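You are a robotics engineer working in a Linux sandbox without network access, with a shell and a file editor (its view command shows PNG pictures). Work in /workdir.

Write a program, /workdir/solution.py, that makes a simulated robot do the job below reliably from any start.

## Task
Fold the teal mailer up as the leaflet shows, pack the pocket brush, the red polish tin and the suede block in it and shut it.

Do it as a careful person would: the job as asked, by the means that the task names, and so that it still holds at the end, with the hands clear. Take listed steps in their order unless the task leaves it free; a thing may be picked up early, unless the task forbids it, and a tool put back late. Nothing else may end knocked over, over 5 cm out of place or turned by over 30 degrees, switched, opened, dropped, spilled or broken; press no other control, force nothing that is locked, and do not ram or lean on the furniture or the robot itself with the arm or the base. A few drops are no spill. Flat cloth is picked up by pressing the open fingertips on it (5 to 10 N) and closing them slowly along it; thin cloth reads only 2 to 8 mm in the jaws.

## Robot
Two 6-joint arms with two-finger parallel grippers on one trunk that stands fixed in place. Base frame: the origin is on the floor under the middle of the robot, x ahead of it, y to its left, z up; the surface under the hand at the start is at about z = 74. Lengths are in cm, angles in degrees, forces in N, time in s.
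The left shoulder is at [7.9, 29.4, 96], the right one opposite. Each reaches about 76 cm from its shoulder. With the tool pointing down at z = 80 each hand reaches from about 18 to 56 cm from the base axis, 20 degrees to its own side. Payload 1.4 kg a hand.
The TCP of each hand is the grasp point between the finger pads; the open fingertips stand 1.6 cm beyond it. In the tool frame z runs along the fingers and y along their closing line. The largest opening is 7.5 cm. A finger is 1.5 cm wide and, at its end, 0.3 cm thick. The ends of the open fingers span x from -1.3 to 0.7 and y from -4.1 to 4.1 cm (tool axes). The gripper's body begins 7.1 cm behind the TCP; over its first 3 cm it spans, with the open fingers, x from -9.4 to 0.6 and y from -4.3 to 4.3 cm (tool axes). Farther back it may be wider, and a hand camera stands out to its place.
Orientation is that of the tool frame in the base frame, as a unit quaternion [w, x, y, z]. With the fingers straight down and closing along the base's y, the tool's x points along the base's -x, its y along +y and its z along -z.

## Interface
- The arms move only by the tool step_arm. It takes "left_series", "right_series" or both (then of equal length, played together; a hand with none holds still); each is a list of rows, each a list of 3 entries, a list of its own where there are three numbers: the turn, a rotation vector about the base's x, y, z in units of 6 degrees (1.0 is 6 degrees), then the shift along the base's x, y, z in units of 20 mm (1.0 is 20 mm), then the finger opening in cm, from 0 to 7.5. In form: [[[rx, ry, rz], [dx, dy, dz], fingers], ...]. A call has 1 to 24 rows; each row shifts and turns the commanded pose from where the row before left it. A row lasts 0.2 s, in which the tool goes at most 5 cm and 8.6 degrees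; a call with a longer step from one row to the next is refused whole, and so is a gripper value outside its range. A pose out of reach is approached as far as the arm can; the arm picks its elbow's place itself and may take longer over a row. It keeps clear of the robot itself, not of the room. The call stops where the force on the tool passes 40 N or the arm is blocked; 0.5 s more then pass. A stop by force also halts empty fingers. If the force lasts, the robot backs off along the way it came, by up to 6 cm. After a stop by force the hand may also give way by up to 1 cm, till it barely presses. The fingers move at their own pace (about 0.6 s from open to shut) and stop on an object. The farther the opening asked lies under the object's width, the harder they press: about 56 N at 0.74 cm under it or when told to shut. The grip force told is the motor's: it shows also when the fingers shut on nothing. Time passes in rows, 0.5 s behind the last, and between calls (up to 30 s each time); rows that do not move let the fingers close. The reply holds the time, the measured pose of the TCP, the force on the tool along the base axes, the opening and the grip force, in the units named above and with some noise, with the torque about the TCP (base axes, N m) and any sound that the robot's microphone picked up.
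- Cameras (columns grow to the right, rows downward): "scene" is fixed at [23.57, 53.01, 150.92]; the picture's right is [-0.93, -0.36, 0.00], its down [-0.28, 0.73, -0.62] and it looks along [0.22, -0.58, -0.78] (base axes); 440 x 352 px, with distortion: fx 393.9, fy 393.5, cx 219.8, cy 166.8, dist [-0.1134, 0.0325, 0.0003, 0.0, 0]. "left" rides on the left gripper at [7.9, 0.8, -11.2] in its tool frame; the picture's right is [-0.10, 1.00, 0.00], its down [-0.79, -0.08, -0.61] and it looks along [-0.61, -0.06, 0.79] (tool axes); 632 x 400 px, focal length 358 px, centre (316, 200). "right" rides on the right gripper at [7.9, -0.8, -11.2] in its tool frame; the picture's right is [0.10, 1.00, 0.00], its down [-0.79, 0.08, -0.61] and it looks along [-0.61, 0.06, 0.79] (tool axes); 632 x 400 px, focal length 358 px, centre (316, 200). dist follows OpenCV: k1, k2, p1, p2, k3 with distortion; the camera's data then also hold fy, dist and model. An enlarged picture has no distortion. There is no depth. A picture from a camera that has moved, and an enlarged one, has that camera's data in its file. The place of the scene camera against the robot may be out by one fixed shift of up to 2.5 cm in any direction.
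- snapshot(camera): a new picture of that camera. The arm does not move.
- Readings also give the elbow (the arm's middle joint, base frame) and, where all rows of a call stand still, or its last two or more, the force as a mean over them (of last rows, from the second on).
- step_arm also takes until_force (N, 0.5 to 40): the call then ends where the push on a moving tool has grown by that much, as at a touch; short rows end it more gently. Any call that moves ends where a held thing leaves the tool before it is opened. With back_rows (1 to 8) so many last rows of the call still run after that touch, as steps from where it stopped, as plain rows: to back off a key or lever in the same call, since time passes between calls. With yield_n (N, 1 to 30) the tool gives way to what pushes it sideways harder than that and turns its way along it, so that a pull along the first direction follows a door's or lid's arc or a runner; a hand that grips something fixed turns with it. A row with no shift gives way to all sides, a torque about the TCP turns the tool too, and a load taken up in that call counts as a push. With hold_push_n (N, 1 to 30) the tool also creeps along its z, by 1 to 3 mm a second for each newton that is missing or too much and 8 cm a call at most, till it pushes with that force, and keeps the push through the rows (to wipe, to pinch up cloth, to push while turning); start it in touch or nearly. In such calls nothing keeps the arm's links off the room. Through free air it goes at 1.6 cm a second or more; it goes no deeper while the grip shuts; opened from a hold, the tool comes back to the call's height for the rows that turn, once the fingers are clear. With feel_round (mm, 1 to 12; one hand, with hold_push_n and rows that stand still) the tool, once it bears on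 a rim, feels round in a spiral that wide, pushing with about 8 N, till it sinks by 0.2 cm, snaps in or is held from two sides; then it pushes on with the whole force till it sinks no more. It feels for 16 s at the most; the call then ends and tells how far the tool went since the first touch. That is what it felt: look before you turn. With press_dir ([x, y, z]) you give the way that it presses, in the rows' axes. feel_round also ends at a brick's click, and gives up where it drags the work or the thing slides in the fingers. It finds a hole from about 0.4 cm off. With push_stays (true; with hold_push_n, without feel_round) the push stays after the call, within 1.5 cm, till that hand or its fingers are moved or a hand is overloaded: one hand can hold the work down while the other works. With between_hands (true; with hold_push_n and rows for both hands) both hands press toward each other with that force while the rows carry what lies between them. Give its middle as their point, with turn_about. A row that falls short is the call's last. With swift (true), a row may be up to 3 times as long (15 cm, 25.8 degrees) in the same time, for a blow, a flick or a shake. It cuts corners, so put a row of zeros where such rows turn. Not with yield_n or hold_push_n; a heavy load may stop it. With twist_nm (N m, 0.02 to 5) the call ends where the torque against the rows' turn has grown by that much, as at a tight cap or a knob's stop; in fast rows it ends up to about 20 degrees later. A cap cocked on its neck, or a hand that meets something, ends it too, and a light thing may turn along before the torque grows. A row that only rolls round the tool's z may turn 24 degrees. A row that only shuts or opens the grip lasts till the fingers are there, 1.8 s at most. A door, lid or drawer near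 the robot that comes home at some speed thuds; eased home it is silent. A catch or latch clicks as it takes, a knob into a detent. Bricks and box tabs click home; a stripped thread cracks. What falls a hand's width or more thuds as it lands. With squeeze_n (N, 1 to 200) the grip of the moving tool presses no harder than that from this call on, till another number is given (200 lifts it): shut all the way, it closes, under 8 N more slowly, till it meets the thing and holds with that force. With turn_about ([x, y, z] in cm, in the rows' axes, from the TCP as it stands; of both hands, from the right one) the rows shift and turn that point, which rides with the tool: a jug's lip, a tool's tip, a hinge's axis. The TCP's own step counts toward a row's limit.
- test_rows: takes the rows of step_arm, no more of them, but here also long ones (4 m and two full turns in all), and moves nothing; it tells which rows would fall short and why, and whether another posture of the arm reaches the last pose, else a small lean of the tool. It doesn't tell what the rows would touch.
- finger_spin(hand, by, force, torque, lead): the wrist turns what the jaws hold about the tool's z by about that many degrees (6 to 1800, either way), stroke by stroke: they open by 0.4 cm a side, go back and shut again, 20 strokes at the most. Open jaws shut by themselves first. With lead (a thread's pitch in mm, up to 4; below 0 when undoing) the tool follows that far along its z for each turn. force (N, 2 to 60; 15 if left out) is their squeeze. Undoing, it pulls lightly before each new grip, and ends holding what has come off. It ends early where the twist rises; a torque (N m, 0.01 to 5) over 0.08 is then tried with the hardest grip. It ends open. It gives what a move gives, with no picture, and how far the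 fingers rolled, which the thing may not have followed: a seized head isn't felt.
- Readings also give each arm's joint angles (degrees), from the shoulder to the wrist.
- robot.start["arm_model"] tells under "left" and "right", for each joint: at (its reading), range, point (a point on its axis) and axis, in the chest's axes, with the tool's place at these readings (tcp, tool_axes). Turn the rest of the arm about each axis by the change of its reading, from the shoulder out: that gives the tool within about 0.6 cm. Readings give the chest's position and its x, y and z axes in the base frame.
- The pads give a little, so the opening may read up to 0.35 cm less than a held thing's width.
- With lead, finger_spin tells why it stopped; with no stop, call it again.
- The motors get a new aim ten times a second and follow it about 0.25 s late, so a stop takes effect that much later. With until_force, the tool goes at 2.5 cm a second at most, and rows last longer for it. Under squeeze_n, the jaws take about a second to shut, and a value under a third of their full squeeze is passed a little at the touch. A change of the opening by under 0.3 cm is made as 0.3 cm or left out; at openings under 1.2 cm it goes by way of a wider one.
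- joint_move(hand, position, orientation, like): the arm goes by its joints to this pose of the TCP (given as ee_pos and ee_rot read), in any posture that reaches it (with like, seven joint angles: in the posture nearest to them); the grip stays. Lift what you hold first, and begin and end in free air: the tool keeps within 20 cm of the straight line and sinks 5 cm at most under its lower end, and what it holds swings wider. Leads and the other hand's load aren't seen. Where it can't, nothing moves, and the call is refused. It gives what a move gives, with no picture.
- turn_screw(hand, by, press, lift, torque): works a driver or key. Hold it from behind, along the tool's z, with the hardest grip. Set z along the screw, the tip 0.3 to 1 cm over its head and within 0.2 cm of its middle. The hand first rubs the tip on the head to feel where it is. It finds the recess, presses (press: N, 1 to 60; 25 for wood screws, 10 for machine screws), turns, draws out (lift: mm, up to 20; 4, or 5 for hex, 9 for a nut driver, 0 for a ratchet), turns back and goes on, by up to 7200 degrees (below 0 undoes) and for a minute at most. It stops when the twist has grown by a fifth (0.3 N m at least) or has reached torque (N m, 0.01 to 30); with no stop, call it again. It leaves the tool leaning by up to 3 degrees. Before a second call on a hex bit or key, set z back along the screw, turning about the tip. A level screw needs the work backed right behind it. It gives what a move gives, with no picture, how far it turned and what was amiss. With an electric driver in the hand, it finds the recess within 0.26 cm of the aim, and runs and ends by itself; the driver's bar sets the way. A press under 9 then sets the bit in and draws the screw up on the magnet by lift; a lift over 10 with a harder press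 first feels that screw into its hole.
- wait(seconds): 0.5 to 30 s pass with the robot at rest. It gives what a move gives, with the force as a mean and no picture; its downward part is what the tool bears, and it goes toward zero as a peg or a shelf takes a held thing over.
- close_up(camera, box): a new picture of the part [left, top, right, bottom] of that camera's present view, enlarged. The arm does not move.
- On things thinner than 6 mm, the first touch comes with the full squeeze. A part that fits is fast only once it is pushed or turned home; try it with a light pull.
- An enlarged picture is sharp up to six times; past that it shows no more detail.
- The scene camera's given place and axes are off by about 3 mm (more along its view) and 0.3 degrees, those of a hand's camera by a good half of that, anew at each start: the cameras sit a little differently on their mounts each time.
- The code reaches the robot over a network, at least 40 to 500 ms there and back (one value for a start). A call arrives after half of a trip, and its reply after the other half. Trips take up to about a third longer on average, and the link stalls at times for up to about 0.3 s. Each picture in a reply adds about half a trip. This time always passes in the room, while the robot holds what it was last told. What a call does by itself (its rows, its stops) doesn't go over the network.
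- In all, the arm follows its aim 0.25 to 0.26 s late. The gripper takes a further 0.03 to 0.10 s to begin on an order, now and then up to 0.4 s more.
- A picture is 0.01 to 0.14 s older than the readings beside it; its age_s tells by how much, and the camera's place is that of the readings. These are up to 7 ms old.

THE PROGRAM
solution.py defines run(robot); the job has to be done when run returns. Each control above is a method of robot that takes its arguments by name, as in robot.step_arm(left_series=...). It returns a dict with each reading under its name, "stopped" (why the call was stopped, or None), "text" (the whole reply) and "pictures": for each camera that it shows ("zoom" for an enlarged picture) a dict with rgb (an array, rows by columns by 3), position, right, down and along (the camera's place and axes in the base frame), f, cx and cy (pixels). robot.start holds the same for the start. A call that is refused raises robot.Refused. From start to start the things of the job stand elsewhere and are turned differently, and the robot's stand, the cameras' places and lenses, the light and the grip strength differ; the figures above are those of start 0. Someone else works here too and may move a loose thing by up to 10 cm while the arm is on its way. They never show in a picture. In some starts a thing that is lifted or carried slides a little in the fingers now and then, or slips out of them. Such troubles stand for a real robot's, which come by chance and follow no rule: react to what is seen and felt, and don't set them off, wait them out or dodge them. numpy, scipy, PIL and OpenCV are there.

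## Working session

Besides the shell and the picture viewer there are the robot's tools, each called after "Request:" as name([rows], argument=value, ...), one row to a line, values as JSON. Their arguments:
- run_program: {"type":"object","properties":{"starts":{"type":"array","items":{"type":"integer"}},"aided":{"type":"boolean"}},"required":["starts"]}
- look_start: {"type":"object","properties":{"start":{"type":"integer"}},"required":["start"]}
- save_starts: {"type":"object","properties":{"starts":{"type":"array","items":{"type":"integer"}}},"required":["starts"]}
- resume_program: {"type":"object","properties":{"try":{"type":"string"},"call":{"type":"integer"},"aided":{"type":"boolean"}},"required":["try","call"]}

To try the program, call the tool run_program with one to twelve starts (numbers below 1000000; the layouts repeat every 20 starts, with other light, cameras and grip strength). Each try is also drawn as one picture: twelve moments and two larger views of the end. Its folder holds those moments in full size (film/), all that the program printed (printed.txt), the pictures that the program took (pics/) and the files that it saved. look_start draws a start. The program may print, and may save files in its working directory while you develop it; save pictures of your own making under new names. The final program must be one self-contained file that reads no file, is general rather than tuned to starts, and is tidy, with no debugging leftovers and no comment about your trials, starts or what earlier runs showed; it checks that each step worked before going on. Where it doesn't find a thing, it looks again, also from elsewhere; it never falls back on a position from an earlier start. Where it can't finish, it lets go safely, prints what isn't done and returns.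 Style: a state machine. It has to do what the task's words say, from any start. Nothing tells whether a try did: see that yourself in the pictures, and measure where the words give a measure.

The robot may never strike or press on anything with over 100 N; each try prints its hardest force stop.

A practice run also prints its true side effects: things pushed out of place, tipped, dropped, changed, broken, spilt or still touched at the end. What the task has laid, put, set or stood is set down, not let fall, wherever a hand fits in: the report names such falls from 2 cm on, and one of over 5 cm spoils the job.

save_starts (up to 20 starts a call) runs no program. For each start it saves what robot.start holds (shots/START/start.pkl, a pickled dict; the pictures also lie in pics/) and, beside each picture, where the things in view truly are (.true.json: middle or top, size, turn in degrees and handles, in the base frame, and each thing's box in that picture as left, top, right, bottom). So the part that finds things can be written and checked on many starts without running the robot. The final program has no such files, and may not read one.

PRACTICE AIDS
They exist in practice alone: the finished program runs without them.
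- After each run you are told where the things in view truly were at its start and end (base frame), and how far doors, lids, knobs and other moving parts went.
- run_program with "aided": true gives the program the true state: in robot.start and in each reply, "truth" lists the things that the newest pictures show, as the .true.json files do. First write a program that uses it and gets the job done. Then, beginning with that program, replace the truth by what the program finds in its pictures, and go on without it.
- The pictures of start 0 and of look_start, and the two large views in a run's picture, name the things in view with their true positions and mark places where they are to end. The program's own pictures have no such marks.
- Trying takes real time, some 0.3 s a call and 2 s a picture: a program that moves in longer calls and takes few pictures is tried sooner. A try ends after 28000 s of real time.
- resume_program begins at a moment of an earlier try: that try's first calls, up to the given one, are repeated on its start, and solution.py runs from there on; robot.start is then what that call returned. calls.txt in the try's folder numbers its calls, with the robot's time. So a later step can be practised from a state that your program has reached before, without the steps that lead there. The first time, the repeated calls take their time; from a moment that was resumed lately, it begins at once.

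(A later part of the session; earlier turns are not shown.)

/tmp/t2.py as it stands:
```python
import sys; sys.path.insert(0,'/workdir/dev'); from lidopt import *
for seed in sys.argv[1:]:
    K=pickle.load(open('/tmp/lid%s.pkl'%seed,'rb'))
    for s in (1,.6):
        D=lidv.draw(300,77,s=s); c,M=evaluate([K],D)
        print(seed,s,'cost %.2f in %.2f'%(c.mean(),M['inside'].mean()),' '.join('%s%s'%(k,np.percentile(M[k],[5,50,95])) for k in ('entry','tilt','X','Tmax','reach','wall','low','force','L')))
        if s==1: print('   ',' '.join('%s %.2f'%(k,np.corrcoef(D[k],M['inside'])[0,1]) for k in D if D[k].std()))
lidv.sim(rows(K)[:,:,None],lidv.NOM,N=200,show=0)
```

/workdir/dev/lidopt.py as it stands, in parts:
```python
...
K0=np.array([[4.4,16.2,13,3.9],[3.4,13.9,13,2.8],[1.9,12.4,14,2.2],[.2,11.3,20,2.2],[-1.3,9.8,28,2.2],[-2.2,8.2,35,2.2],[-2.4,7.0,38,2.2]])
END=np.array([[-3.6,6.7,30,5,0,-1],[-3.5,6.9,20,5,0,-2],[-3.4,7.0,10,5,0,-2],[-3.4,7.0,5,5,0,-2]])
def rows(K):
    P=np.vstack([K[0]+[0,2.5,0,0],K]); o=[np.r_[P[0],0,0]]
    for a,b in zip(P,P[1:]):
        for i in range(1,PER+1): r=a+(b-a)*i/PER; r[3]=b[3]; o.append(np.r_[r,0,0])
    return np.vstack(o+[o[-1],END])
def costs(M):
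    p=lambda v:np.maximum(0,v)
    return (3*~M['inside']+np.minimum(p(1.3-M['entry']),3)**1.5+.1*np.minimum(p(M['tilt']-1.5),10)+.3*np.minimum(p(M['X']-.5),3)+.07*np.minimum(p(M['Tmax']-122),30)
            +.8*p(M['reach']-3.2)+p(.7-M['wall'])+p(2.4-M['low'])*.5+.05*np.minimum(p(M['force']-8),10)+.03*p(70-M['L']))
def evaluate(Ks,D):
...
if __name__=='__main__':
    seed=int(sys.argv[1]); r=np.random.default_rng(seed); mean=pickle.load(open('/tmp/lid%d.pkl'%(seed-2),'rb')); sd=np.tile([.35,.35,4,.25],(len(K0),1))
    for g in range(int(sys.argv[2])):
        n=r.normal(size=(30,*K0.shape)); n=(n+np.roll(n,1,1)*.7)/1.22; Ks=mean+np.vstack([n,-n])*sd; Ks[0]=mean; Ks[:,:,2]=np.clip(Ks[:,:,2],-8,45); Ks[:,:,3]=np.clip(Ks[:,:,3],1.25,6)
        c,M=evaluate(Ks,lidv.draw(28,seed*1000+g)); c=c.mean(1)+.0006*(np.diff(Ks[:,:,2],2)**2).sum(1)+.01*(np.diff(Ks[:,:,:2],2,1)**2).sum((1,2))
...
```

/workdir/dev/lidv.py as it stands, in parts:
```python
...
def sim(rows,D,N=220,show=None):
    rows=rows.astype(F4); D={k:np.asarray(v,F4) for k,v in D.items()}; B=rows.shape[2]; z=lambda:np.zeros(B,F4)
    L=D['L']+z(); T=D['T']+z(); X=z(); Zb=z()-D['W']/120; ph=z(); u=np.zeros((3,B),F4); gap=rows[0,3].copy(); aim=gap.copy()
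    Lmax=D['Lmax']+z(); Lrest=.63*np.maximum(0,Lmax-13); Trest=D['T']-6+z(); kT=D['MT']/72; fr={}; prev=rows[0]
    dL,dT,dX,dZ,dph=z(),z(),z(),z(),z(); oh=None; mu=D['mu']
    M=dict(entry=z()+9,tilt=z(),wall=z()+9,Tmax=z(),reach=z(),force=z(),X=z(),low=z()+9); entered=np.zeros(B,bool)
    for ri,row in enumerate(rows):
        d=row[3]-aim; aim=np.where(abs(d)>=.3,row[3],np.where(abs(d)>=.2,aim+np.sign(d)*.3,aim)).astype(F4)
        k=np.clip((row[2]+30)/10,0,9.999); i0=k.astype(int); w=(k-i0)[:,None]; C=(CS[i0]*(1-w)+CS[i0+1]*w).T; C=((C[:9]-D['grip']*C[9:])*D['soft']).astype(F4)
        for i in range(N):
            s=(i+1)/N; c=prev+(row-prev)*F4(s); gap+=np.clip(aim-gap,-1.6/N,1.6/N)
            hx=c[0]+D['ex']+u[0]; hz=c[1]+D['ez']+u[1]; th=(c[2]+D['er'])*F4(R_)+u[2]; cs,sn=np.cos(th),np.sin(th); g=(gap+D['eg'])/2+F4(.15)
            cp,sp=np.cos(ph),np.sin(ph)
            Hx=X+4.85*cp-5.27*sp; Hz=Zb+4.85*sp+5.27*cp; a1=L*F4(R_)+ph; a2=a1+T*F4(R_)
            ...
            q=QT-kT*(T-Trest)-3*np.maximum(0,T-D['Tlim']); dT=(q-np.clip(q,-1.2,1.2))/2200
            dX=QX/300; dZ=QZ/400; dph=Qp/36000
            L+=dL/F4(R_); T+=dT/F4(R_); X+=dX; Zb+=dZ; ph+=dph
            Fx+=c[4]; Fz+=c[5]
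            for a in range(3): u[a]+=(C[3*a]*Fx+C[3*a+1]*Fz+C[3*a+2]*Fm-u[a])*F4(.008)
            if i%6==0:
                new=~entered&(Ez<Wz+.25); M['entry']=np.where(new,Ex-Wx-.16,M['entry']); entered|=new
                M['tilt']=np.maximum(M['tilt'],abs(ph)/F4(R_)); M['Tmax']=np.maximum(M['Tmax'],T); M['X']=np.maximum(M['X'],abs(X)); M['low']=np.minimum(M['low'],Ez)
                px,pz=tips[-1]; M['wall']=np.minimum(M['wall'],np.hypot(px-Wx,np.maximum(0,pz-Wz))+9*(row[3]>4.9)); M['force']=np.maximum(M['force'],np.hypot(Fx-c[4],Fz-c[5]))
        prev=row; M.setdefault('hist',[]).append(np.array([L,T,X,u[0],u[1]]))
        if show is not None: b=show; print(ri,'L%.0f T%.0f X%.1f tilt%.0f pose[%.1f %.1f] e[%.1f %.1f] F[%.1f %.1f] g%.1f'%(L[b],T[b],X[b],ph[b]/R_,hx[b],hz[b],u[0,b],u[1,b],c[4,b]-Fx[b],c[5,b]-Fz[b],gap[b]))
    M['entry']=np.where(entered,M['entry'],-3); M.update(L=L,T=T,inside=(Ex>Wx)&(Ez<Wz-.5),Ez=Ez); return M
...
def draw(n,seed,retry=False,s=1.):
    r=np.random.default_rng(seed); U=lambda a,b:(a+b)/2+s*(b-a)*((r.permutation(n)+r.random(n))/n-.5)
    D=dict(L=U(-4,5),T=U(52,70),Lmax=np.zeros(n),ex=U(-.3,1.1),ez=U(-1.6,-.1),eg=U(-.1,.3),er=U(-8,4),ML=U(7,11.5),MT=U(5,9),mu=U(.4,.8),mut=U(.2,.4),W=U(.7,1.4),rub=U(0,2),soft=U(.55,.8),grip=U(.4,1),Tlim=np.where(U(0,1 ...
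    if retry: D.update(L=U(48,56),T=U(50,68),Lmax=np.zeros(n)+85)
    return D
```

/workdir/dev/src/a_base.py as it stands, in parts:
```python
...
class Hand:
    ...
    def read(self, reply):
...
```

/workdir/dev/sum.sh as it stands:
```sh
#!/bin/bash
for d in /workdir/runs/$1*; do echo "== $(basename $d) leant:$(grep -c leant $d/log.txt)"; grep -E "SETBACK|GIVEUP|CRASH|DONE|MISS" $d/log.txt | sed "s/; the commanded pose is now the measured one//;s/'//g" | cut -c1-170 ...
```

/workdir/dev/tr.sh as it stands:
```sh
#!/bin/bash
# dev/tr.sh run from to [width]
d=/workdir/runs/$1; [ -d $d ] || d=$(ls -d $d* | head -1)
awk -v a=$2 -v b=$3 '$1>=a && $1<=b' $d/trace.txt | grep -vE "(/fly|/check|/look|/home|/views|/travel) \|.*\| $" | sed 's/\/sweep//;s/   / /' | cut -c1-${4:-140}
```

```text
truly, at the start (base frame, cm): teal mailer middle [39.6, 2.9, 74.1], turned -59.0 degrees; pocket brush middle [49.5, 29.1, 75.0], turned -73.0 degrees; teal mailer inside top [39.9, 3.1, 74.2], turned -59.0 degrees; red polish tin middle [39.0, -32.2, 74.9], turned -148.0 degrees; suede block middle [58.1, -18.2, 74.9], turned -126.0 degrees; teal mailer left outer wall middle [34.0, 12.1, 74.1], turned to -0.0 degrees (shut 90.0, open 0.0); teal mailer left wall top middle [32.5, 14.5, 74.1], turned to -0.0 degrees (shut 90.0, open 0.0); teal mailer left front ear middle [28.2, 7.6, 74.1], turned to -0.0 degrees (shut 90.0, open 0.0); teal mailer left inner wall middle [31.1, 16.8, 74.1], turned to -0.0 degrees (shut 90.0, open 0.0); teal mailer right front ear middle [38.5, -9.3, 74.1], turned to -0.0 degrees (shut 90.0, open 0.0); teal mailer left back ear middle [40.6, 15.2, 74.1], turned to 0.0 degrees (shut 90.0, open 0.0); teal mailer front wall middle [33.2, -0.9, 74.1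], turned to 0.0 degrees (shut 90.0, open 0.0); teal mailer right inner wall middle [48.0, -11.0, 74.1], turned to -0.0 degrees (shut 90.0, open 0.0); teal mailer right wall top middle [46.6, -8.6, 74.1], turned to -0.0 degrees (shut 90.0, open 0.0); teal mailer back wall middle [45.9, 6.8, 74.1], turned to -0.0 degrees (shut 90.0, open 0.0); teal mailer right outer wall middle [45.1, -6.2, 74.1], turned to -0.0 degrees (shut 90.0, open 0.0)
truly, at the end (base frame, cm): teal mailer left wall top middle [43.9, 8.2, 79.3], turned to 93.8 degrees (shut 90.0, open 0.0); teal mailer right wall top middle [43.3, -7.6, 79.3], turned to 93.1 degrees (shut 90.0, open 0.0); teal mailer left outer wall middle [43.9, 8.4, 76.7], turned to 89.5 degrees (shut 90.0, open 0.0); teal mailer right outer wall middle [43.3, -7.8, 76.7], turned to 89.5 degrees (shut 90.0, open 0.0); teal mailer left lid wing middle [43.9, 7.6, 77.2], turned to 89.8 degrees (shut 90.0, open 0.0); teal mailer right inner wall middle [43.3, -7.3, 76.7], turned to 86.1 degrees (shut 90.0, open 0.0); teal mailer right lid wing middle [43.3, -6.8, 77.2], turned to 93.3 degrees (shut 90.0, open 0.0); teal mailer front wall middle [38.7, 0.5, 76.7], turned to 89.4 degrees (shut 90.0, open 0.0); teal mailer tuck flap middle [38.9, 0.5, 76.6], turned to 88.0 degrees (shut 90.0, open 0.0); teal mailer lid middle [43.6, 0.3, 79.1], turned to 91.4 degrees (shut 90.0, open 0.0); teal mailer back wall middle [48.4, 0.1, 76.7], turned to 91.0 degrees (shut 90.0, open 0.0)
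truly, parts that move: teal mailer left outer wall turns from 90 (shut) to 0 (open) degrees: -0 at the start, -0 to 90.5 on the way, 89.5 at the end; teal mailer left wall top turns from 90 (shut) to 0 (open) degrees: -0 at the start, -0 to 103.3 on the way, 93.8 at the end; teal mailer left front ear turns from 90 (shut) to 0 (open) degrees: -0 at the start, -0 to 164.8 on the way, 89.4 at the end; teal mailer left inner wall turns from 90 (shut) to 0 (open) degrees: -0 at the start, -0 to 107.3 on the way, 85.4 at the end; teal mailer right front ear turns from 90 (shut) to 0 (open) degrees: -0 at the start, -0 to 161.2 on the way, 89.4 at the end; teal mailer left back ear turns from 90 (shut) to 0 (open) degrees: 0 at the start, -57.1 to 171.7 on the way, 89.4 at the end; teal mailer front wall turns from 90 (shut) to 0 (open) degrees: 0 at the start, 0 to 90.2 on the way, 89.4 at the end; teal mailer right inner wall turns from 90 (shut) to 0 (open) degrees: -0 at the start, -0 to 107.5 on the way, 86.1 at the end

start 76: the program ran to its end; ended at 1053 s after 559 calls; force stops 0; side effects: none; picture: runs/103_start76/film.png
truly, at the start (base frame, cm): teal mailer middle [46.5, -1.5, 74.1], turned -115.0 degrees; pocket brush middle [55.4, 25.7, 75.0], turned -135.0 degrees; red polish tin middle [58.9, -22.5, 74.9], turned 151.0 degrees; teal mailer left front ear middle [44.1, 10.6, 74.1], turned to -0.0 degrees (shut 90.0, open 0.0); teal mailer front wall middle [39.8, 1.6, 74.1], turned to 0.0 degrees (shut 90.0, open 0.0); teal mailer left outer wall middle [51.0, 8.1, 74.1], turned to -0.0 degrees (shut 90.0, open 0.0); teal mailer right front ear middle [35.6, -7.4, 74.1], turned to -0.0 degrees (shut 90.0, open 0.0);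 teal mailer left wall top middle [52.3, 10.7, 74.1], turned to -0.0 degrees (shut 90.0, open 0.0); teal mailer left inner wall middle [53.4, 13.2, 74.1], turned to -0.0 degrees (shut 90.0, open 0.0); teal mailer right outer wall middle [41.9, -11.2, 74.1], turned to -0.0 degrees (shut 90.0, open 0.0); teal mailer left back ear middle [57.3, 4.3, 74.1], turned to 0.0 degrees (shut 90.0, open 0.0); teal mailer back wall middle [53.2, -4.7, 74.1], turned to -0.0 degrees (shut 90.0, open 0.0); teal mailer right wall top middle [40.7, -13.8, 74.1], turned to -0.0 degrees (shut 90.0, open 0.0); teal mailer right inner wall middle [39.5, -16.3, 74.1], turned to -0.0 degrees (shut 90.0, open 0.0); teal mailer right back ear middle [48.8, -13.6, 74.1], turned to 0.0 degrees (shut 90.0, open 0.0); teal mailer left lid wing middle [63.9, 0.4, 74.1], turned to 0.0 degrees (shut 90.0, open 0.0)
truly, at the end (base frame, cm): teal mailer right wall top middle [45.1, -8.1, 79.3], turned to 92.5 degrees (shut 90.0, open 0.0); teal mailer left wall top middle [45.0, 7.7, 79.3], turned to 92.9 degrees (shut 90.0, open 0.0); teal mailer right outer wall middle [45.1, -8.3, 76.7], turned to 89.5 degrees (shut 90.0, open 0.0); teal mailer left outer wall middle [45.0, 7.9, 76.7], turned to 89.5 degrees (shut 90.0, open 0.0); teal mailer right inner wall middle [45.1, -7.8, 76.8], turned to 86.7 degrees (shut 90.0, open 0.0); teal mailer right lid wing middle [45.1, -7.4, 77.2], turned to 92.5 degrees (shut 90.0, open 0.0); teal mailer left lid wing middle [45.0, 7.1, 77.2], turned to 88.8 degrees (shut 90.0, open 0.0); teal mailer front wall middle [40.2, -0.2, 76.7], turned to 89.4 degrees (shut 90.0, open 0.0); teal mailer tuck flap middle [40.4, -0.2, 76.6], turned to 88.0 degrees (shut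 90.0, open 0.0); teal mailer lid middle [45.1, -0.2, 79.1], turned to 91.5 degrees (shut 90.0, open 0.0); teal mailer back wall middle [49.9, -0.2, 76.7], turned to 91.0 degrees (shut 90.0, open 0.0)
truly, parts that move: teal mailer left front ear turns from 90 (shut) to 0 (open) degrees: -0 at the start, -0 to 165.1 on the way, 89.4 at the end; teal mailer front wall turns from 90 (shut) to 0 (open) degrees: 0 at the start, 0 to 90.9 on the way, 89.4 at the end; teal mailer left outer wall turns from 90 (shut) to 0 (open) degrees: -0 at the start, -0 to 90.5 on the way, 89.5 at the end; teal mailer right front ear turns from 90 (shut) to 0 (open) degrees: -0 at the start, -0 to 168.4 on the way, 89.4 at the end; teal mailer left wall top turns from 90 (shut) to 0 (open) degrees: -0 at the start, -0 to 103.4 on the way, 92.9 at the end; teal mailer left inner wall turns from 90 (shut) to 0 (open) degrees: -0 at the start, -0 to 106 on the way, 86.3 at the end; teal mailer right outer wall turns from 90 (shut) to 0 (open) degrees: -0 at the start, -0 to 90.5 on the way, 89.5 at the end; teal mailer left back ear turns from 90 (shut) to 0 (open) degrees: 0 at the start, -59 to 172 on the way, 89.4 at the end

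start 78: the program ran to its end; ended at 1007 s after 535 calls; force stops 0; side effects: none; picture: runs/103_start78/film.png
truly, at the start (base frame, cm): teal mailer middle [44.0, -8.5, 74.1], turned -55.0 degrees; pocket brush middle [39.2, 34.0, 75.0], turned -141.0 degrees; teal mailer inside top [44.3, -8.3, 74.2], turned -55.0 degrees; red polish tin middle [59.6, -31.8, 74.9], turned 62.0 degrees; suede block middle [59.2, -13.0, 75.0], turned 78.0 degrees; teal mailer left inner wall middle [34.7, 4.9, 74.1], turned to -0.0 degrees (shut 90.0, open 0.0); teal mailer left wall top middle [36.3, 2.6, 74.1], turned to -0.0 degrees (shut 90.0, open 0.0); teal mailer left outer wall middle [37.9, 0.3, 74.1], turned to -0.0 degrees (shut 90.0, open 0.0); teal mailer left back ear middle [44.3, 3.8, 74.1], turned to 0.0 degrees (shut 90.0, open 0.0); teal mailer left front ear middle [32.3, -4.5, 74.1], turned to -0.0 degrees (shut 90.0, open 0.0); teal mailer left lid wing middle [51.0, 7.5, 74.1], turned to 0.0 degrees (shut 90.0, open 0.0); teal mailer front wall middle [37.9, -12.7, 74.1], turned to -0.0 degrees (shut 90.0, open 0.0); teal mailer right front ear middle [43.6, -20.8, 74.1], turned to -0.0 degrees (shut 90.0, open 0.0); teal mailer back wall middle [50.1, -4.2, 74.1], turned to -0.0 degrees (shut 90.0, open 0.0); teal mailer lid middle [56.1, -0.1, 74.1], turned to 0.0 degrees (shut 90.0, open 0.0); teal mailer right outer wall middle [50.0, -17.3, 74.1], turned to 0.0 degrees (shut 90.0, open 0.0)
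truly, at the end (base frame, cm): teal mailer right wall top middle [43.1, -8.1, 79.3], turned to 93.5 degrees (shut 90.0, open 0.0); teal mailer left wall top middle [43.7, 7.6, 79.3], turned to 94.0 degrees (shut 90.0, open 0.0); teal mailer right outer wall middle [43.1, -8.3, 76.7], turned to 89.5 degrees (shut 90.0, open 0.0); teal mailer left outer wall middle [43.7, 7.9, 76.7], turned to 89.5 degrees (shut 90.0, open 0.0); teal mailer right inner wall middle [43.1, -7.8, 76.7], turned to 85.7 degrees (shut 90.0, open 0.0); teal mailer right lid wing middle [43.1, -7.4, 77.2], turned to 91.7 degrees (shut 90.0, open 0.0); teal mailer left lid wing middle [43.6, 7.0, 77.2], turned to 88.8 degrees (shut 90.0, open 0.0); teal mailer front wall middle [38.5, -0.1, 76.7], turned to 89.3 degrees (shut 90.0, open 0.0); teal mailer tuck flap middle [38.7, -0.1, 76.6], turned to 88.1 degrees (shut 90.0, open 0.0); teal mailer lid middle [43.4, -0.2, 79.1], turned to 91.4 degrees (shut 90.0, open 0.0); teal mailer back wall middle [48.2, -0.4, 76.7], turned to 91.1 degrees (shut 90.0, open 0.0)
truly, parts that move: teal mailer left inner wall turns from 90 (shut) to 0 (open) degrees: -0 at the start, -0 to 108.1 on the way, 85.2 at the end; teal mailer left wall top turns from 90 (shut) to 0 (open) degrees: -0 at the start, -0 to 103.2 on the way, 94 at the end; teal mailer left outer wall turns from 90 (shut) to 0 (open) degrees: -0 at the start, -0 to 90.5 on the way, 89.5 at the end; teal mailer left back ear turns from 90 (shut) to 0 (open) degrees: 0 at the start, -54.9 to 172 on the way, 89.4 at the end; teal mailer left front ear turns from 90 (shut) to 0 (open) degrees: -0 at the start, -0 to 162.7 on the way, 89.4 at the end; teal mailer left lid wing turns from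 90 (shut) to 0 (open) degrees: 0 at the start, 0 to 172 on the way, 88.8 at the end; teal mailer front wall turns from 90 (shut) to 0 (open) degrees: -0 at the start, -0 to 90.8 on the way, 89.3 at the end; teal mailer right front ear turns from 90 (shut) to 0 (open) degrees: -0 at the start, -0 to 160.9 on the way, 89.4 at the end
```

```bash
cd /workdir; dev/sum.sh 103
```

```text
== 103_start60 leant:0
535 DONE t=1090 {X: 44, Y: 0, H: -2, LO: 90, LT: 90, LI: 89, LFE: 89, LBE: 89, LW: 89, RO: 90, RT: 95, RI: 84, RBE: 89, RW: 94}
== 103_start61 leant:0
572 DONE t=1114 {X: 42, Y: -1, H: -5, LO: 90, LT: 93, LI: 86, LFE: 89, LW: 92, RO: 90, RT: 95, RI: 84, RFE: 89, RBE: 89, RW: 92}
== 103_start62 leant:0
563 DONE t=1085 {X: 43, Y: 0, H: 2, F: 89, LO: 90, LT: 95, LI: 84, LBE: 89, LW: 91, RO: 90, RT: 90, RI: 89, RBE: 89, RW: 95}
== 103_start63 leant:0
550 DONE t=1117 {X: 44, Y: 0, H: 0, LO: 90, LT: 94, LI: 85, LFE: 89, LW: 89, RO: 90, RT: 94, RI: 85, RFE: 89, RBE: 89, RW: 93}
== 103_start64 leant:0
551 DONE t=1165 {X: 45, Y: 0, H: 0, LO: 90, LT: 95, LI: 84, LFE: 89, LBE: 89, LW: 90, RO: 90, RT: 94, RI: 85, RFE: 89, RW: 96}
== 103_start65 leant:0
39 SETBACK row 2 (row 2: the arm would meet the other arm; short by 1.0 cm and 0.0 degrees) [advance, clear_way, put_aside, set_down, let_go, move, play, halt]
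560 DONE t=1066 {X: 45, Y: 0, H: -1, LO: 90, LT: 92, LI: 88, LFE: 89, LW: 89, RO: 90, RT: 94, RI: 85, RFE: 89, RBE: 89, RW: 94}
== 103_start69 leant:0
539 DONE t=1029 {X: 45, Y: -1, H: -4, LO: 90, LT: 94, LI: 85, LFE: 89, LW: 90, RO: 90, RT: 94, RI: 85, RFE: 89, RBE: 89, RW: 93}
== 103_start72 leant:0
646 SETBACK the right wall is not between the fingers [advance, fetch_box, grip_wall]
655 SETBACK the right wall is not between the fingers [advance, fetch_box, grip_wall]
766 SETBACK the right wall is not between the fingers [advance, fetch_box, grip_wall]
777 SETBACK the right wall is not between the fingers [advance, fetch_box, grip_wall]
786 SETBACK the right wall is not between the fingers [advance, fetch_box, grip_wall]
826 SETBACK row 14 (row 14: the arm cant take that pose from this posture; short by 1.1 cm and 2.0 degrees) [advance, shut, reopen_lid, press_down, fly, travel, play, hal
943 GIVEUP could not shut the lid
== 103_start73 leant:0
582 DONE t=1187 {X: 44, Y: -1, H: -3, LO: 90, LT: 93, LI: 86, LFE: 89, LW: 89, RO: 90, RT: 94, RI: 85, RFE: 89, RBE: 89, RW: 95}
== 103_start74 leant:0
251 SETBACK stopped in row 4 (right hand): the force on the tool passed its limit at 40 N (the readings are from after the stop) [advance, fold_ears, hold_for, hold_front
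559 DONE t=1064 {X: 44, Y: 0, H: -2, LO: 90, LT: 94, LI: 85, LFE: 89, LW: 90, RO: 90, RT: 93, RI: 86, RFE: 89, RBE: 89, RW: 93}
== 103_start76 leant:0
559 DONE t=1053 {X: 45, Y: 0, H: 0, F: 89, LO: 90, LT: 93, LI: 86, LFE: 89, LBE: 89, LW: 89, RO: 90, RT: 92, RI: 87, RW: 92}
== 103_start78 leant:0
535 DONE t=1007 {X: 43, Y: 0, H: -2, LO: 90, LT: 94, LI: 85, LFE: 89, LW: 89, RO: 90, RT: 94, RI: 86, RFE: 89, RBE: 89, RW: 92}
```

```bash
cd /workdir; grep -n "STATE fold_flaps" runs/103_start72/trace.txt | head -1; awk '/STATE fold_flaps/{f=1} f' runs/103_start72/trace.txt | sed 's/ \(brush\|tin\|block\)\[[^]]*\]//g' | grep -E "saw|steer|SETB|spread_wing:7|press_lid:(8|12|16)|fetch|grip_wall" | cut -c1-135 | head -48; for r in runs/103_*; do grep -h "steer_tuck:6" $r/trace.txt | head -1| sed 's/ \(brush\|tin\|block\)\[[^]]*\]//g' | cut -c17-110; done
```

```text
467:468 STATE fold_flaps t=851 
469   grip_wall:6/fly |r e[0.3 0.2 -0.1] F[-1 -1 -0] g7.5 | 
470   grip_wall:6/fly |l e[0.1 0 -0.3] F[1 0 -0] g3.0 | 
471   grip_wall:8 |l e[0.4 -0.1 -0.3] F[1 0 -0] g0.6 | M[43.4 0.1 0.1 -1 0 ] LI=86
474  saw hold_wall:5/look [43.9 -0.3 -1.3] d[0.5 -0.4 -0.3] LT=90(95) RT=90(96) RI=90(84) m64/0.94 0.0s
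484  saw hold_wing:7/look [44.1 -0.1 -3 ] d[0.6 -0.3 0 ] L=-2(-1) RT=90(96) RI=90(84) m55/0.94 0.1s
495  saw fold_flaps:19/check [44.1 -0.1 -3.3] d[0.6 -0.3 -0.3] L=-2(-1) LW=91(90) RT=90(96) RI=90(84) m87/0.79 1.2s
513  saw fold_flaps:19/check [43.9 -0.1 -1.4] d[0.6 -0.3 -0.4] T=13(14) RT=90(96) RI=90(84) m100/0.85 0.3s
529  saw fold_flaps:19/check [43.9 -0.1 -1.7] d[0.6 -0.4 0.3] T=66(68) RT=90(96) RI=90(84) m105/0.87 0.3s
536  saw fold_flaps:19/check [44.2 0 -0.4] d[0.5 -0.3 -0.4] L=1(0) LT=90(94) LI=90(85) RW=103(104) m129/0.92 0.4s
540  saw set_wings:6/check [44.2 0 -0.7] d[0.5 -0.3 -0.7] LT=90(94) LI=90(85) RW=102(104) m120/0.99 0.2s
544   spread_wing:7 |r e[0.3 0.1 -0.4] F[-3 0 2] g0.0 | RW=99
550  saw set_wings:6/check [44.2 0 -0.6] d[0.5 -0.3 -0.6] LT=90(94) LI=90(85) RW=98(99) m120/0.98 0.2s
554   spread_wing:7 |r e[0.3 0.2 -0.2] F[-3 0 2] g0.0 | RW=95
560  saw set_wings:6/check [44.2 0 -0.6] d[0.5 -0.3 -0.6] LT=90(94) LI=90(85) RW=94(95) m120/0.98 0.2s
565  saw set_wings:6/check [44.3 -0.3 -0.9] d[0.6 -0.6 -0.9] LW=89(90) RT=90(95) RI=90(84) m127/0.91 0.2s
567   steer_tuck:5/fly |l e[-0.2 -0.1 -0.4] F[-3 2 8] g3.7 | 
569   steer_tuck:6 |l e[0.7 -0.1 0.6] F[-2 0 2] g2.2 | L=64 T=124
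570   press_lid:8 |l e[-0.1 0 -0.5] F[0 0 -2] g5.0 | M[43.9 0.3 0.1 0 0 ] L=77 T=70
572   press_lid:12 |l e[0.4 -0.2 0.3] F[0 -1 -8] g5.0 | B=92 L=87 T=57
575   press_lid:16 |l e[0.2 0 -0.3] F[0 -1 -1] g5.0 | L=54
579  saw shut:20/check [44.4 0 -0.6] d[0.5 -0.3 -0.6] L=54(54) T=51(54) LT=90(94) LI=90(85) RW=90(95) m115/1.00 0.3s
595  saw shut:10/check [44.5 0.1 -0.1] d[0.6 -0.2 -0.1] L=-8(-5) T=54(54) LT=90(94) LI=90(85) m120/0.88 0.4s
599  saw set_wings:6/check [44.4 0 -1 ] d[0.5 -0.3 -1 ] LT=90(94) LI=90(85) RW=98(99) m113/0.92 0.2s
603   spread_wing:7 |r e[0.3 0.1 -0.2] F[-3 0 3] g0.0 | RW=90
609  saw set_wings:6/check [44.4 0 -0.7] d[0.5 -0.3 -0.7] LT=90(94) LI=90(85) RW=89(90) m114/0.94 0.2s
614  saw set_wings:6/check [44.5 -0.3 -0.8] d[0.6 -0.6 -0.8] LW=90(90) RT=90(96) RI=90(84) m119/0.92 0.2s
616   steer_tuck:5/fly |l e[-0.2 0.3 -1 ] F[-1 0 3] g3.7 | 
618   steer_tuck:6 |l e[0.5 0.1 0.3] F[-2 0 1] g2.2 | M[45.7 1 0.1 4 0 ] L=71 T=70
619   press_lid:8 |l e[-0.2 0.2 -0.4] F[-1 1 1] g5.0 | L=81
621   press_lid:12 |l e[0.4 0 0.6] F[0 -2 -10] g5.0 | L=87 T=54
624   press_lid:16 |l e[0.2 0.1 -0.1] F[0 -1 -1] g5.0 | L=54 T=54
628  saw shut:20/check [46.3 0.7 3.9] d[0.6 -0.3 -0.1] L=54(54) T=51(54) LT=90(94) LI=90(85) m109/1.00 0.4s
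644  saw shut:10/check [46.3 0.8 4.2] d[0.6 -0.2 0.2] L=-8(-5) T=54(53) LT=90(94) LI=90(85) m106/0.86 0.4s
645   grip_wall:6/fly |r e[0.1 -0.1 0.1] F[1 1 -3] g3.0 | M[45.7 3.5 0.1 10 0 ] L=-3 T=61
646   grip_wall:8 |r e[1.2 2 3 ] F[5 0 -14] g0.0 | M[47.4 5 0.4 19 2 ] L=-5 T=69
646 SETBACK the right wall is not between the fingers ['advance', 'fetch_box', 'grip_wall']
653  saw recover:10/check [47.8 4.2 13.2] d[0.7 -0.3 -0.8] LT=90(94) LI=90(85) m106/0.82 0.2s
654   grip_wall:6/fly |r e[0.3 -0.4 0.3] F[1 1 -3] g3.0 | M[47 6.3 0.1 18 0 ] T=72
655   grip_wall:8 |r e[2 1.3 3 ] F[3 0 -11] g0.0 | M[47.8 7.4 0.3 26 1 ] T=70
655 SETBACK the right wall is not between the fingers ['advance', 'fetch_box', 'grip_wall']
662  saw recover:10/check [47.9 7 20.2] d[0.6 -0.3 -0.8] LT=90(94) LI=90(85) m94/0.85 0.0s
663   grip_wall:6/fly |l e[0.3 -0.1 0.1] F[2 -1 -7] g3.0 | L=-11 T=97
664   grip_wall:8 |l e[0.9 -0.6 0.6] F[1 -1 -7] g0.6 | M[48.8 7 1.5 21 17 ] L=-0 T=132 LW=83
669  saw advance:5/check [44.8 -0.2 1.5] d[0.5 -0.4 -0.5] RT=90(95) RI=90(84) m68/0.97 0.0s
674  saw set_wings:6/check [44.9 -0.1 1 ] d[0.6 -0.3 -1 ] RW=96(97) m118/0.93 0.2s
678   spread_wing:7 |r e[0.3 0 -0.2] F[-3 0 3] g0.0 | RW=85
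684  saw set_wings:6/check [44.9 -0.1 1 ] d[0.6 -0.3 -1 ] RW=85(85) m117/0.89 0.2s
685   grip_wall:6/fly |l e[0.1 0 0 ] F[2 -1 -1] g3.1 | 
:6 |l e[0.4 0 0.3] F[-2 0 1] g2.2 | L=68 T=117
:6 |l e[0.4 0 0.3] F[-3 1 2] g2.1 | M[42 -0.5 0.1 -4 0 ] L=66 T=120
:6 |l e[0.7 0 0.3] F[-1 -1 -1] g2.1 | M[42.9 0 0.1 -1 0 ] B=92 L=63 T=142
:6 |l e[0.1 0 0 ] F[0 0 -1] g2.2 | L=70 T=109
:6 |l e[0.4 0.1 0.1] F[-4 1 4] g2.2 | L=68 T=115
:6 |l e[0.3 -0.1 0.2] F[-1 0 1] g2.2 | L=68 T=115
:6 |l e[0.5 0.3 0.3] F[-2 0 1] g2.2 | M[44.4 -0.5 0.1 -4 0 ] L=67 T=120
:6 |l e[0.7 -0.1 0.6] F[-2 0 2] g2.2 | L=64 T=124
:6 |l e[0.4 0 0.2] F[-1 0 -0] g2.2 | M[43.5 -1.1 0.1 -3 0 ] B=92 L=67 T=128
:6 |l e[0.4 -0.2 0.4] F[0 0 -0] g2.1 | L=66 T=117
:6 |l e[0.3 0 0.1] F[-2 1 1] g2.1 | L=69 T=116
:6 |l e[0.4 -0.3 0.4] F[0 0 -1] g2.1 | L=67 T=116
```

```bash
cd /workdir; sed -n '/^def astray/,/^def fold_ear/p' dev/src/h_fold.py | head -150; grep -n "^def " dev/src/[gh]_*.py | cut -d: -f3- | tr '\n' ';' | cut -c1-1500; dev/tr.sh 103_start74 244 256 150; dev/tr.sh 103_start65 33 42 130
```

```text
def astray(mailer):
    """How far the floor lies from the place where the box is worked on."""
    return np.abs(BOX_PLACE.points()[CARD_PANEL == 0] - mailer.points()[CARD_PANEL == 0]).max()


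def carry(bench, hand, goal):
    """Slides the mailer, which the hand holds, to the goal."""
    held, (place, R) = bench.holds[hand], hand.goal
    place, R = held.mailer.axes.T @ (place - held.mailer.place), held.mailer.axes.T @ R
    steps = steps_to(bench.mailer, goal)
    way = on_the_way(held.mailer, steps, 7)[1:]
    bench.body.play({hand: hand.line([Stop(mailer.at(place), mailer.axes @ R) for mailer in way], 2, 7.5)})
    bench.holds[hand], bench.mailer = held._replace(mailer=way[-1]), bench.mailer.moved(steps)


def raise_front(bench):
    """Pinches the front wall, stands it up and swings the mailer round by it, its front to the robot."""
    side, start = bench.lid_side, bench.mailer['front']
    hand, b, gap = bench.hands[-side], -3 * side, 2.5

    def pinch(angle, height=3.7):
        return on_front(angle, height, b), slanted(-X, 90 - angle, side * Y)

    def slip_off(bench, hand):
        bench.go(hand, Stop(*pinch(70), push=NO_PUSH), Stop(*pinch(60), 3), PAUSE, PAUSE, Stop(*pinch(60, 10)),
                 squeeze_n=FULL_SQUEEZE)

    bench.home(bench.other(hand))
    if start < 25:
        start, R, up = 29, pinch(29)[1], vec(sin(29), 0, cos(29))
        lower_tip = [vec(a, b, z) + gap / 2 * up for a, z in ((-11.5, 2), (-11.5, 1.2), (-11.3, 0.05), (-8.9, 0.05))]
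        bench.fly(hand, lower_tip[0] - 4 * R[:, 2], R, gap)
        bench.go(hand, Stop(lower_tip[1]), Stop(lower_tip[2]), pace=1)
        bench.go(hand, Stop(lower_tip[3]), pace=0.6)
        bench.go(hand, Stop(on_front(20, 3.8, b) + 0.5 * up, opening=1.2), Stop(*pinch(29), 0), PAUSE, PAUSE, PAUSE,
                 squeeze_n=40)
    else:
        start = max(start, 40)
        bench.fly(hand, *pinch(start, 10), 3.5)
        bench.go(hand, Stop(*pinch(start)), Stop(opening=0), *[PAUSE] * 4, squeeze_n=40)
    bench.take_hold(hand, 'front edge', slip_off)
    bench.go(hand, *(Stop(*pinch(angle), push=-3 * Z) for angle in np.linspace(start, 103, 11)[1:]),
             Stop(*pinch(90), push=NO_PUSH))
    bench.expect({'front': 90})
    carry(bench, hand, BOX_PLACE.but({'heading': 15 * side}))
    bench.release(hand)
    bench.expect({'front': 52})


def front_grip(hand, angle, height=1.1):
    return (on_front(angle, height, 3.1 * hand.side),
            turn((angle - 90) * Y) @ leaning(0, 34 * hand.side, hand.side * Y))


def tilt_front(bench, hand, first, last):
    bench.go(hand, *(Stop(*front_grip(hand, angle), push=-12 * Z) for angle in np.linspace(first, last, 5)[1:]), PAUSE)
    bench.expect({'front': last})


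def hold_front(bench, hand):
    """Holds the mailer down by the foot of its front wall, with that wall upright and square to the robot."""
    def slip_off(bench, hand):
        rest = 85 if bench.locked else 68
        place, R = front_grip(hand, rest)
        bench.go(hand, Stop(push=-3 * Z), Stop(place, R, push=NO_PUSH), Stop(opening=1.5), PAUSE,
                 Stop(place - R[:, 2], opening=3.2), PAUSE, Stop(place - 8 * R[:, 2]), squeeze_n=FULL_SQUEEZE)
        bench.expect({'front': 90 if bench.locked else 55})

    if bench.holds_by(hand, 'front'):
        return
    if bench.holds:
        free_hands(bench)
        bench.look(hand, {'front': (30, 95)})
    start = np.clip(bench.mailer['front'] + 5, 55, 90)
    bench.fly(hand, *front_grip(hand, start, 9), 3.6)
    bench.take_hold(hand, 'front', slip_off)
    bench.go(hand, Stop(*front_grip(hand, start, 2.7)))
    bench.go(hand, Stop(opening=1.5), Stop(*front_grip(hand, start, 1.2)), Stop(opening=0), PAUSE, PAUSE, PAUSE,
             pace=0.6, squeeze_n=25)
    bench.go(hand, *(Stop(*front_grip(hand, angle), push=-3 * Z) for angle in np.linspace(start, 90, 5)[1:]))
    bench.expect({'front': 90})
    if astray(bench.mailer) > 1:
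        bench.go(hand, Stop(push=NO_PUSH))
        carry(bench, hand, BOX_PLACE)
    bench.go(hand, Stop(push=-12 * Z), PAUSE)
    bench.look(bench.other(hand))


def free_hands(bench):
    for hand in list(bench.holds):
        bench.release(hand)
        bench.home(hand)


# ---------------------------------------------------------------- ears and side walls

SIDE_WALL = ('outer', 'top', 'inner')
WALL_JAWS = leaning(-31, 0, -X)
BACK_SET = 87.5  # a side wall passes both the wing and the back ear while the back wall stands so


def wall_grip(hand, lean=46):
    return vec(0.2, 7.84 * hand.side, 2.6), leaning(-lean, 0, -X)


def grip_wall(bench, hand, place, R):
    def slip_off(bench, hand):
        bench.go(hand, Stop(push=NO_PUSH), Stop(opening=2.5), PAUSE, PAUSE, Stop(place - 7 * R[:, 2]),
                 squeeze_n=FULL_SQUEEZE)

    free_hands(bench)
    bench.fly(hand, place - 6 * R[:, 2], R, 3)
    bench.take_hold(hand, 'wall', slip_off)
    bench.go(hand, Stop(place), Stop(opening=0), PAUSE, PAUSE, PAUSE, squeeze_n=20)
    if hand.gap < 0.3:
        raise Setback(f'the {hand.name} wall is not between the fingers')


def hold_wall(bench, hand):
    """Holds the mailer down by the finished side wall on the hand's side."""
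    if not bench.holds_by(hand, 'wall'):
        grip_wall(bench, hand, *wall_grip(hand))
        bench.go(hand, Stop(push=-11 * Z), PAUSE)
        bench.look(bench.other(hand))


def fetch_box(bench):
    """Slides the box back to its place by a finished side wall."""
    def room(option):
        hand, (place, R) = option
        angles = [hand.joints_for(mailer.at(place - back * R[:, 2]), mailer.axes @ R)
                  for mailer in (bench.mailer, BOX_PLACE) for back in (0, 6)]
        return min(-np.inf if q is None else min(joint_room(q), *bench.rooms(hand, q, 3, [NO_POINTS] * 3)[[3, 5]])
                   for q in angles)

    hand, grip = max(((hand, wall_grip(hand, lean)) for hand in bench.hands.values() for lean in (46, 33, 20)
                      if part(hand.side, 'outer') in bench.locked), key=room)
    grip_wall(bench, hand, *grip)
    carry(bench, hand, BOX_PLACE)
    free_hands(bench)


def hold_for(bench, side):
    """Has the other hand hold the mailer for work on this side."""
    (hold_wall if part(-side, 'outer') in bench.locked else hold_front)(bench, bench.hands[-side])


def push_ear(bench, hand, wall, R, angles, moment):
    side, inward = hand.side, X if wall == 'front' else -X
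    arc = Arc(vec(0, 7.84 * side, 1.6) - 4.85 * inward, side * Y, inward, 3.3, R, 0.4)
def search_table(bench):;def trial_pictures(bench, hand):;def calibrate_on_blank(bench, pictures):;def survey(bench):;def sideways_goal(bench):;def steps_to(mailer, goal):;def on_the_way(mailer, steps, count):;def lies_sideways(bench, slack=1.0):;def presses(bench, hand, way):;def plan_shove(bench):;def shove_blank(bench):;def lift_off(bench, hand):;def press_down(bench, hand, spot, R, force):;def claw_front(bench, hand, top=25):;def loosen_front(bench):;def loosen_back(bench):;def hold_floor(bench, hand):;def lid_end_height(mailer):;def raise_back(bench):;def on_front(angle, height, b):;def astray(mailer):;def carry(bench, hand, goal):;def raise_front(bench):;def front_grip(hand, angle, height=1.1):;def tilt_front(bench, hand, first, last):;def hold_front(bench, hand):;def free_hands(bench):;def wall_grip(hand, lean=46):;def grip_wall(bench, hand, place, R):;def hold_wall(bench, hand):;def fetch_box(bench):;def hold_for(bench, side):;def push_ear(bench, hand, wall, R, angles, moment):;def fold_ear(bench, side, wall):;def roll_wall(bench, side):;def set_back_wall(bench, side, angle):;def straddle_wall(bench, side):;def lock_wall(bench, side):;
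244  saw fold_ears:9/check [43.5 0.6 0.6] d[-0.5 0.2 -0.4] F=82(89) RFE=79(83) m77/1.00 0.2s
244 STATE fold_ears t=427 
245 slip_off:3 |l e[0.3 -0.1 0.1] F[-3 3 5] g3.2 | M[44.3 0.6 0.1 0 0 ] F=48 LBE=-37
248  saw hold_front:13/look [43.8 0.5 -0.4] d[-0.5 -0.1 -0.4] F=48(48) m94/0.94 0.1s
250 hold_front:17 |r e[0 -0.3 -0.4] F[2 2 -1] g3.6 | 
251 STOP stopped in row 4 (right hand): the force on the tool passed its limit at 40 N (the readings are from after the stop); the commanded pose is n
251 hold_front:18 |r e[0 0 0] F[0 0 0] g1.6 | 
251 SETBACK stopped in row 4 (right hand): the force on the tool passed its limit at 40 N (the readings are from after the stop); the commanded pose i
251 STATE fold_ears t=443 upset
252 slip_off:3 |r e[0.2 0 0.2] F[-1 0 1] g3.2 | M[44.9 0.6 0.1 1 0 ]
254  anchor right False [0 -0.2 0.1] [-0.2 -0.1 -0.2]
256  anchor left False [0 -0.1 0.2] [-0.2 -0.3 0.1]
33 pick_up:12 |l e[0 0.2 0 ] F[0 0 -0] g5.6 | 
34 pick_up:13 |l e[0 -0.1 0.1] F[0 0 -0] g2.7 | brush[53.2 -6 75 120 0 ]
35 pick_up:18 |l e[0 0 -0.3] F[0 2 2] g2.7 | brush[52.3 -5.1 78.9 120 1 ]
36 set_down:1/travel |l e[0 0.4 -0.4] F[0 0 1] g2.7 | brush[28.9 -23 78.6 119 1 ]
37 set_down:2 |l e[0 0.1 0.3] F[0 -1 -3] g2.7 | brush[29.7 -24.3 75 119 0 ]
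38 let_go:5 |l e[-0.1 0.1 0.4] F[0 -2 -3] g4.3 | 
39 NOTE {'left hand out of reach, approached as far as the arm can': 'row 2 (row 2: the arm would meet the other arm; short by 1.0
39 let_go:6 |l e[0 0 0] F[0 0 0] g4.3 | 
39 SETBACK row 2 (row 2: the arm would meet the other arm; short by 1.0 cm and 0.0 degrees) ['advance', 'clear_way', 'put_aside', 
39 STATE clear_way t=56 upset
40 clear_hands:11 |l e[0 0 -0] F[0 0 0] g4.3 | 
41 NOTE {'left hand out of reach, approached as far as the arm can': 'row 2 (row 2: the arm would meet the other arm; short by 2.1
41 clear_hands:12/back_off |l e[0 0 0] F[0 0 0] g4.3 | 
```

```bash
cd /workdir; python3 - <<'E'
s=open('dev/lidopt.py').read()
s=s.replace("return np.vstack(o+[o[-1],END])","E=np.array([-3.35,6.9,5,5,0,-2]); return np.vstack(o+[np.r_[(o[-1]+(E-o[-1])*k)[:3],5,0,-2*k] for k in (.1,.25,.6,1)])")
s=s.replace("+.03*p(70-M['L']))","+.03*p(70-M['L'])+.8*np.minimum(p(M['pop']-3.7),2))")
open('dev/lidopt.py','w').write(s)
s=open('dev/lidv.py').read()
s=s.replace("low=z()+9)","low=z()+9,pop=z())").replace("                px,pz=tips[-1];","                if ri>=len(rows)-5: M['pop']=np.maximum(M['pop'],Ez)\n                px,pz=tips[-1];")
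s=s.replace("ex=U(-.3,1.1),ez=U(-1.6,-.1)","ex=U(-.3,1.3),ez=U(-1.6,.1)")
open('dev/lidv.py','w').write(s)
import numpy as np,pickle
K=np.array([(4.6,17.5,4,3.7),(3.6,15.7,4,4.0),(2.1,14.1,5,3.6),(0.4,12.4,9,2.25),(-1.3,10.9,16,2.6),(-2.7,9.4,29,2.6),(-3.9,7.3,43,2.25)])
pickle.dump(K,open('/tmp/lid30.pkl','wb'))
K=np.vstack([K,(-4.4,6.3,30,2.7)]); K[0,0]=4.2; K[1,0]=3.3
for n in (31,32): pickle.dump(K,open('/tmp/lid%d.pkl'%n,'wb'))
s=open('dev/lidopt.py').read().replace("(len(K0),1))","(len(mean),1))").replace("size=(30,*K0.shape)","size=(30,*mean.shape)"); open('dev/lidopt.py','w').write(s)
E
sed -i "s/'low','force','L'/'low','pop','L'/" /tmp/t2.py
(OMP_NUM_THREADS=1 timeout 500 python3 dev/lidopt.py 33 45 > /tmp/o1 & OMP_NUM_THREADS=1 timeout 500 python3 dev/lidopt.py 34 45 > /tmp/o2; wait); tail -9 /tmp/o1; tail -9 /tmp/o2; python3 /tmp/t2.py 30 31 33 34 | grep "^3. 1 "
```

```text
44 1.10 0.98 in 0.96
[[ 4.4 17.3 18.9  3.5]
 [ 3.3 15.7 12.1  4.5]
 [ 2.2 14.1  7.9  3.9]
 [ 0.6 12.4  7.7  2.2]
 [-1.3 10.8 14.3  2.5]
 [-2.8  9.2 25.7  2.6]
 [-3.9  6.9 37.3  2.1]
 [-4.3  6.1 43.   2.1]]
44 0.74 0.74 in 1.00
[[ 4.4 17.1 16.1  3.6]
 [ 3.  15.7  5.7  4.2]
 [ 1.6 14.1  3.1  3.5]
 [ 0.2 12.   7.3  2.2]
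 [-1.6 10.6 16.4  2.5]
 [-2.8  9.2 27.8  2.6]
 [-3.7  7.1 38.1  2.1]
 [-4.   6.1 42.8  2.2]]
30 1 cost 3.00 in 0.73 entry[-0.5  1.5  2.6] tilt[0.2 0.3 1. ] X[0.  0.1 0.4] Tmax[108.6 122.9 136.4] reach[2.7 3.1 4.5] wall[1.5 2.1 2.9] low[2.  3.5 5.2] pop[4.7 5.4 6.5] L[61.7 72.1 81.5]
31 1 cost 0.90 in 1.00 entry[0.5 1.5 2.6] tilt[0.2 0.3 0.7] X[0.  0.1 0.6] Tmax[108.6 122.9 136.5] reach[2.7 3.1 3.6] wall[0.2 0.7 1.3] low[0.9 2.5 3.7] pop[2.7 3.5 4.4] L[70.7 78.6 88. ]
33 1 cost 0.69 in 1.00 entry[0.4 1.6 2.7] tilt[0.2 0.3 0.8] X[0.  0.1 0.6] Tmax[108.1 122.9 137.1] reach[2.6 2.9 3.5] wall[0.4 1.1 1.7] low[1.  2.5 3.5] pop[2.5 3.3 4. ] L[70.3 78.  87.2]
34 1 cost 0.70 in 0.99 entry[0.3 1.6 2.6] tilt[0.2 0.3 0.7] X[0.  0.1 0.6] Tmax[106.8 122.1 135.3] reach[2.5 2.9 3.4] wall[0.6 1.  1.6] low[1.  2.5 3.5] pop[2.7 3.3 4.1] L[70.8 78.1 87.3]
numpy/lib/_function_base_impl.py:3065: RuntimeWarning: invalid value encountered in divide
  c /= stddev[:, None]
numpy/lib/_function_base_impl.py:3066: RuntimeWarning: invalid value encountered in divide
  c /= stddev[None, :]
```

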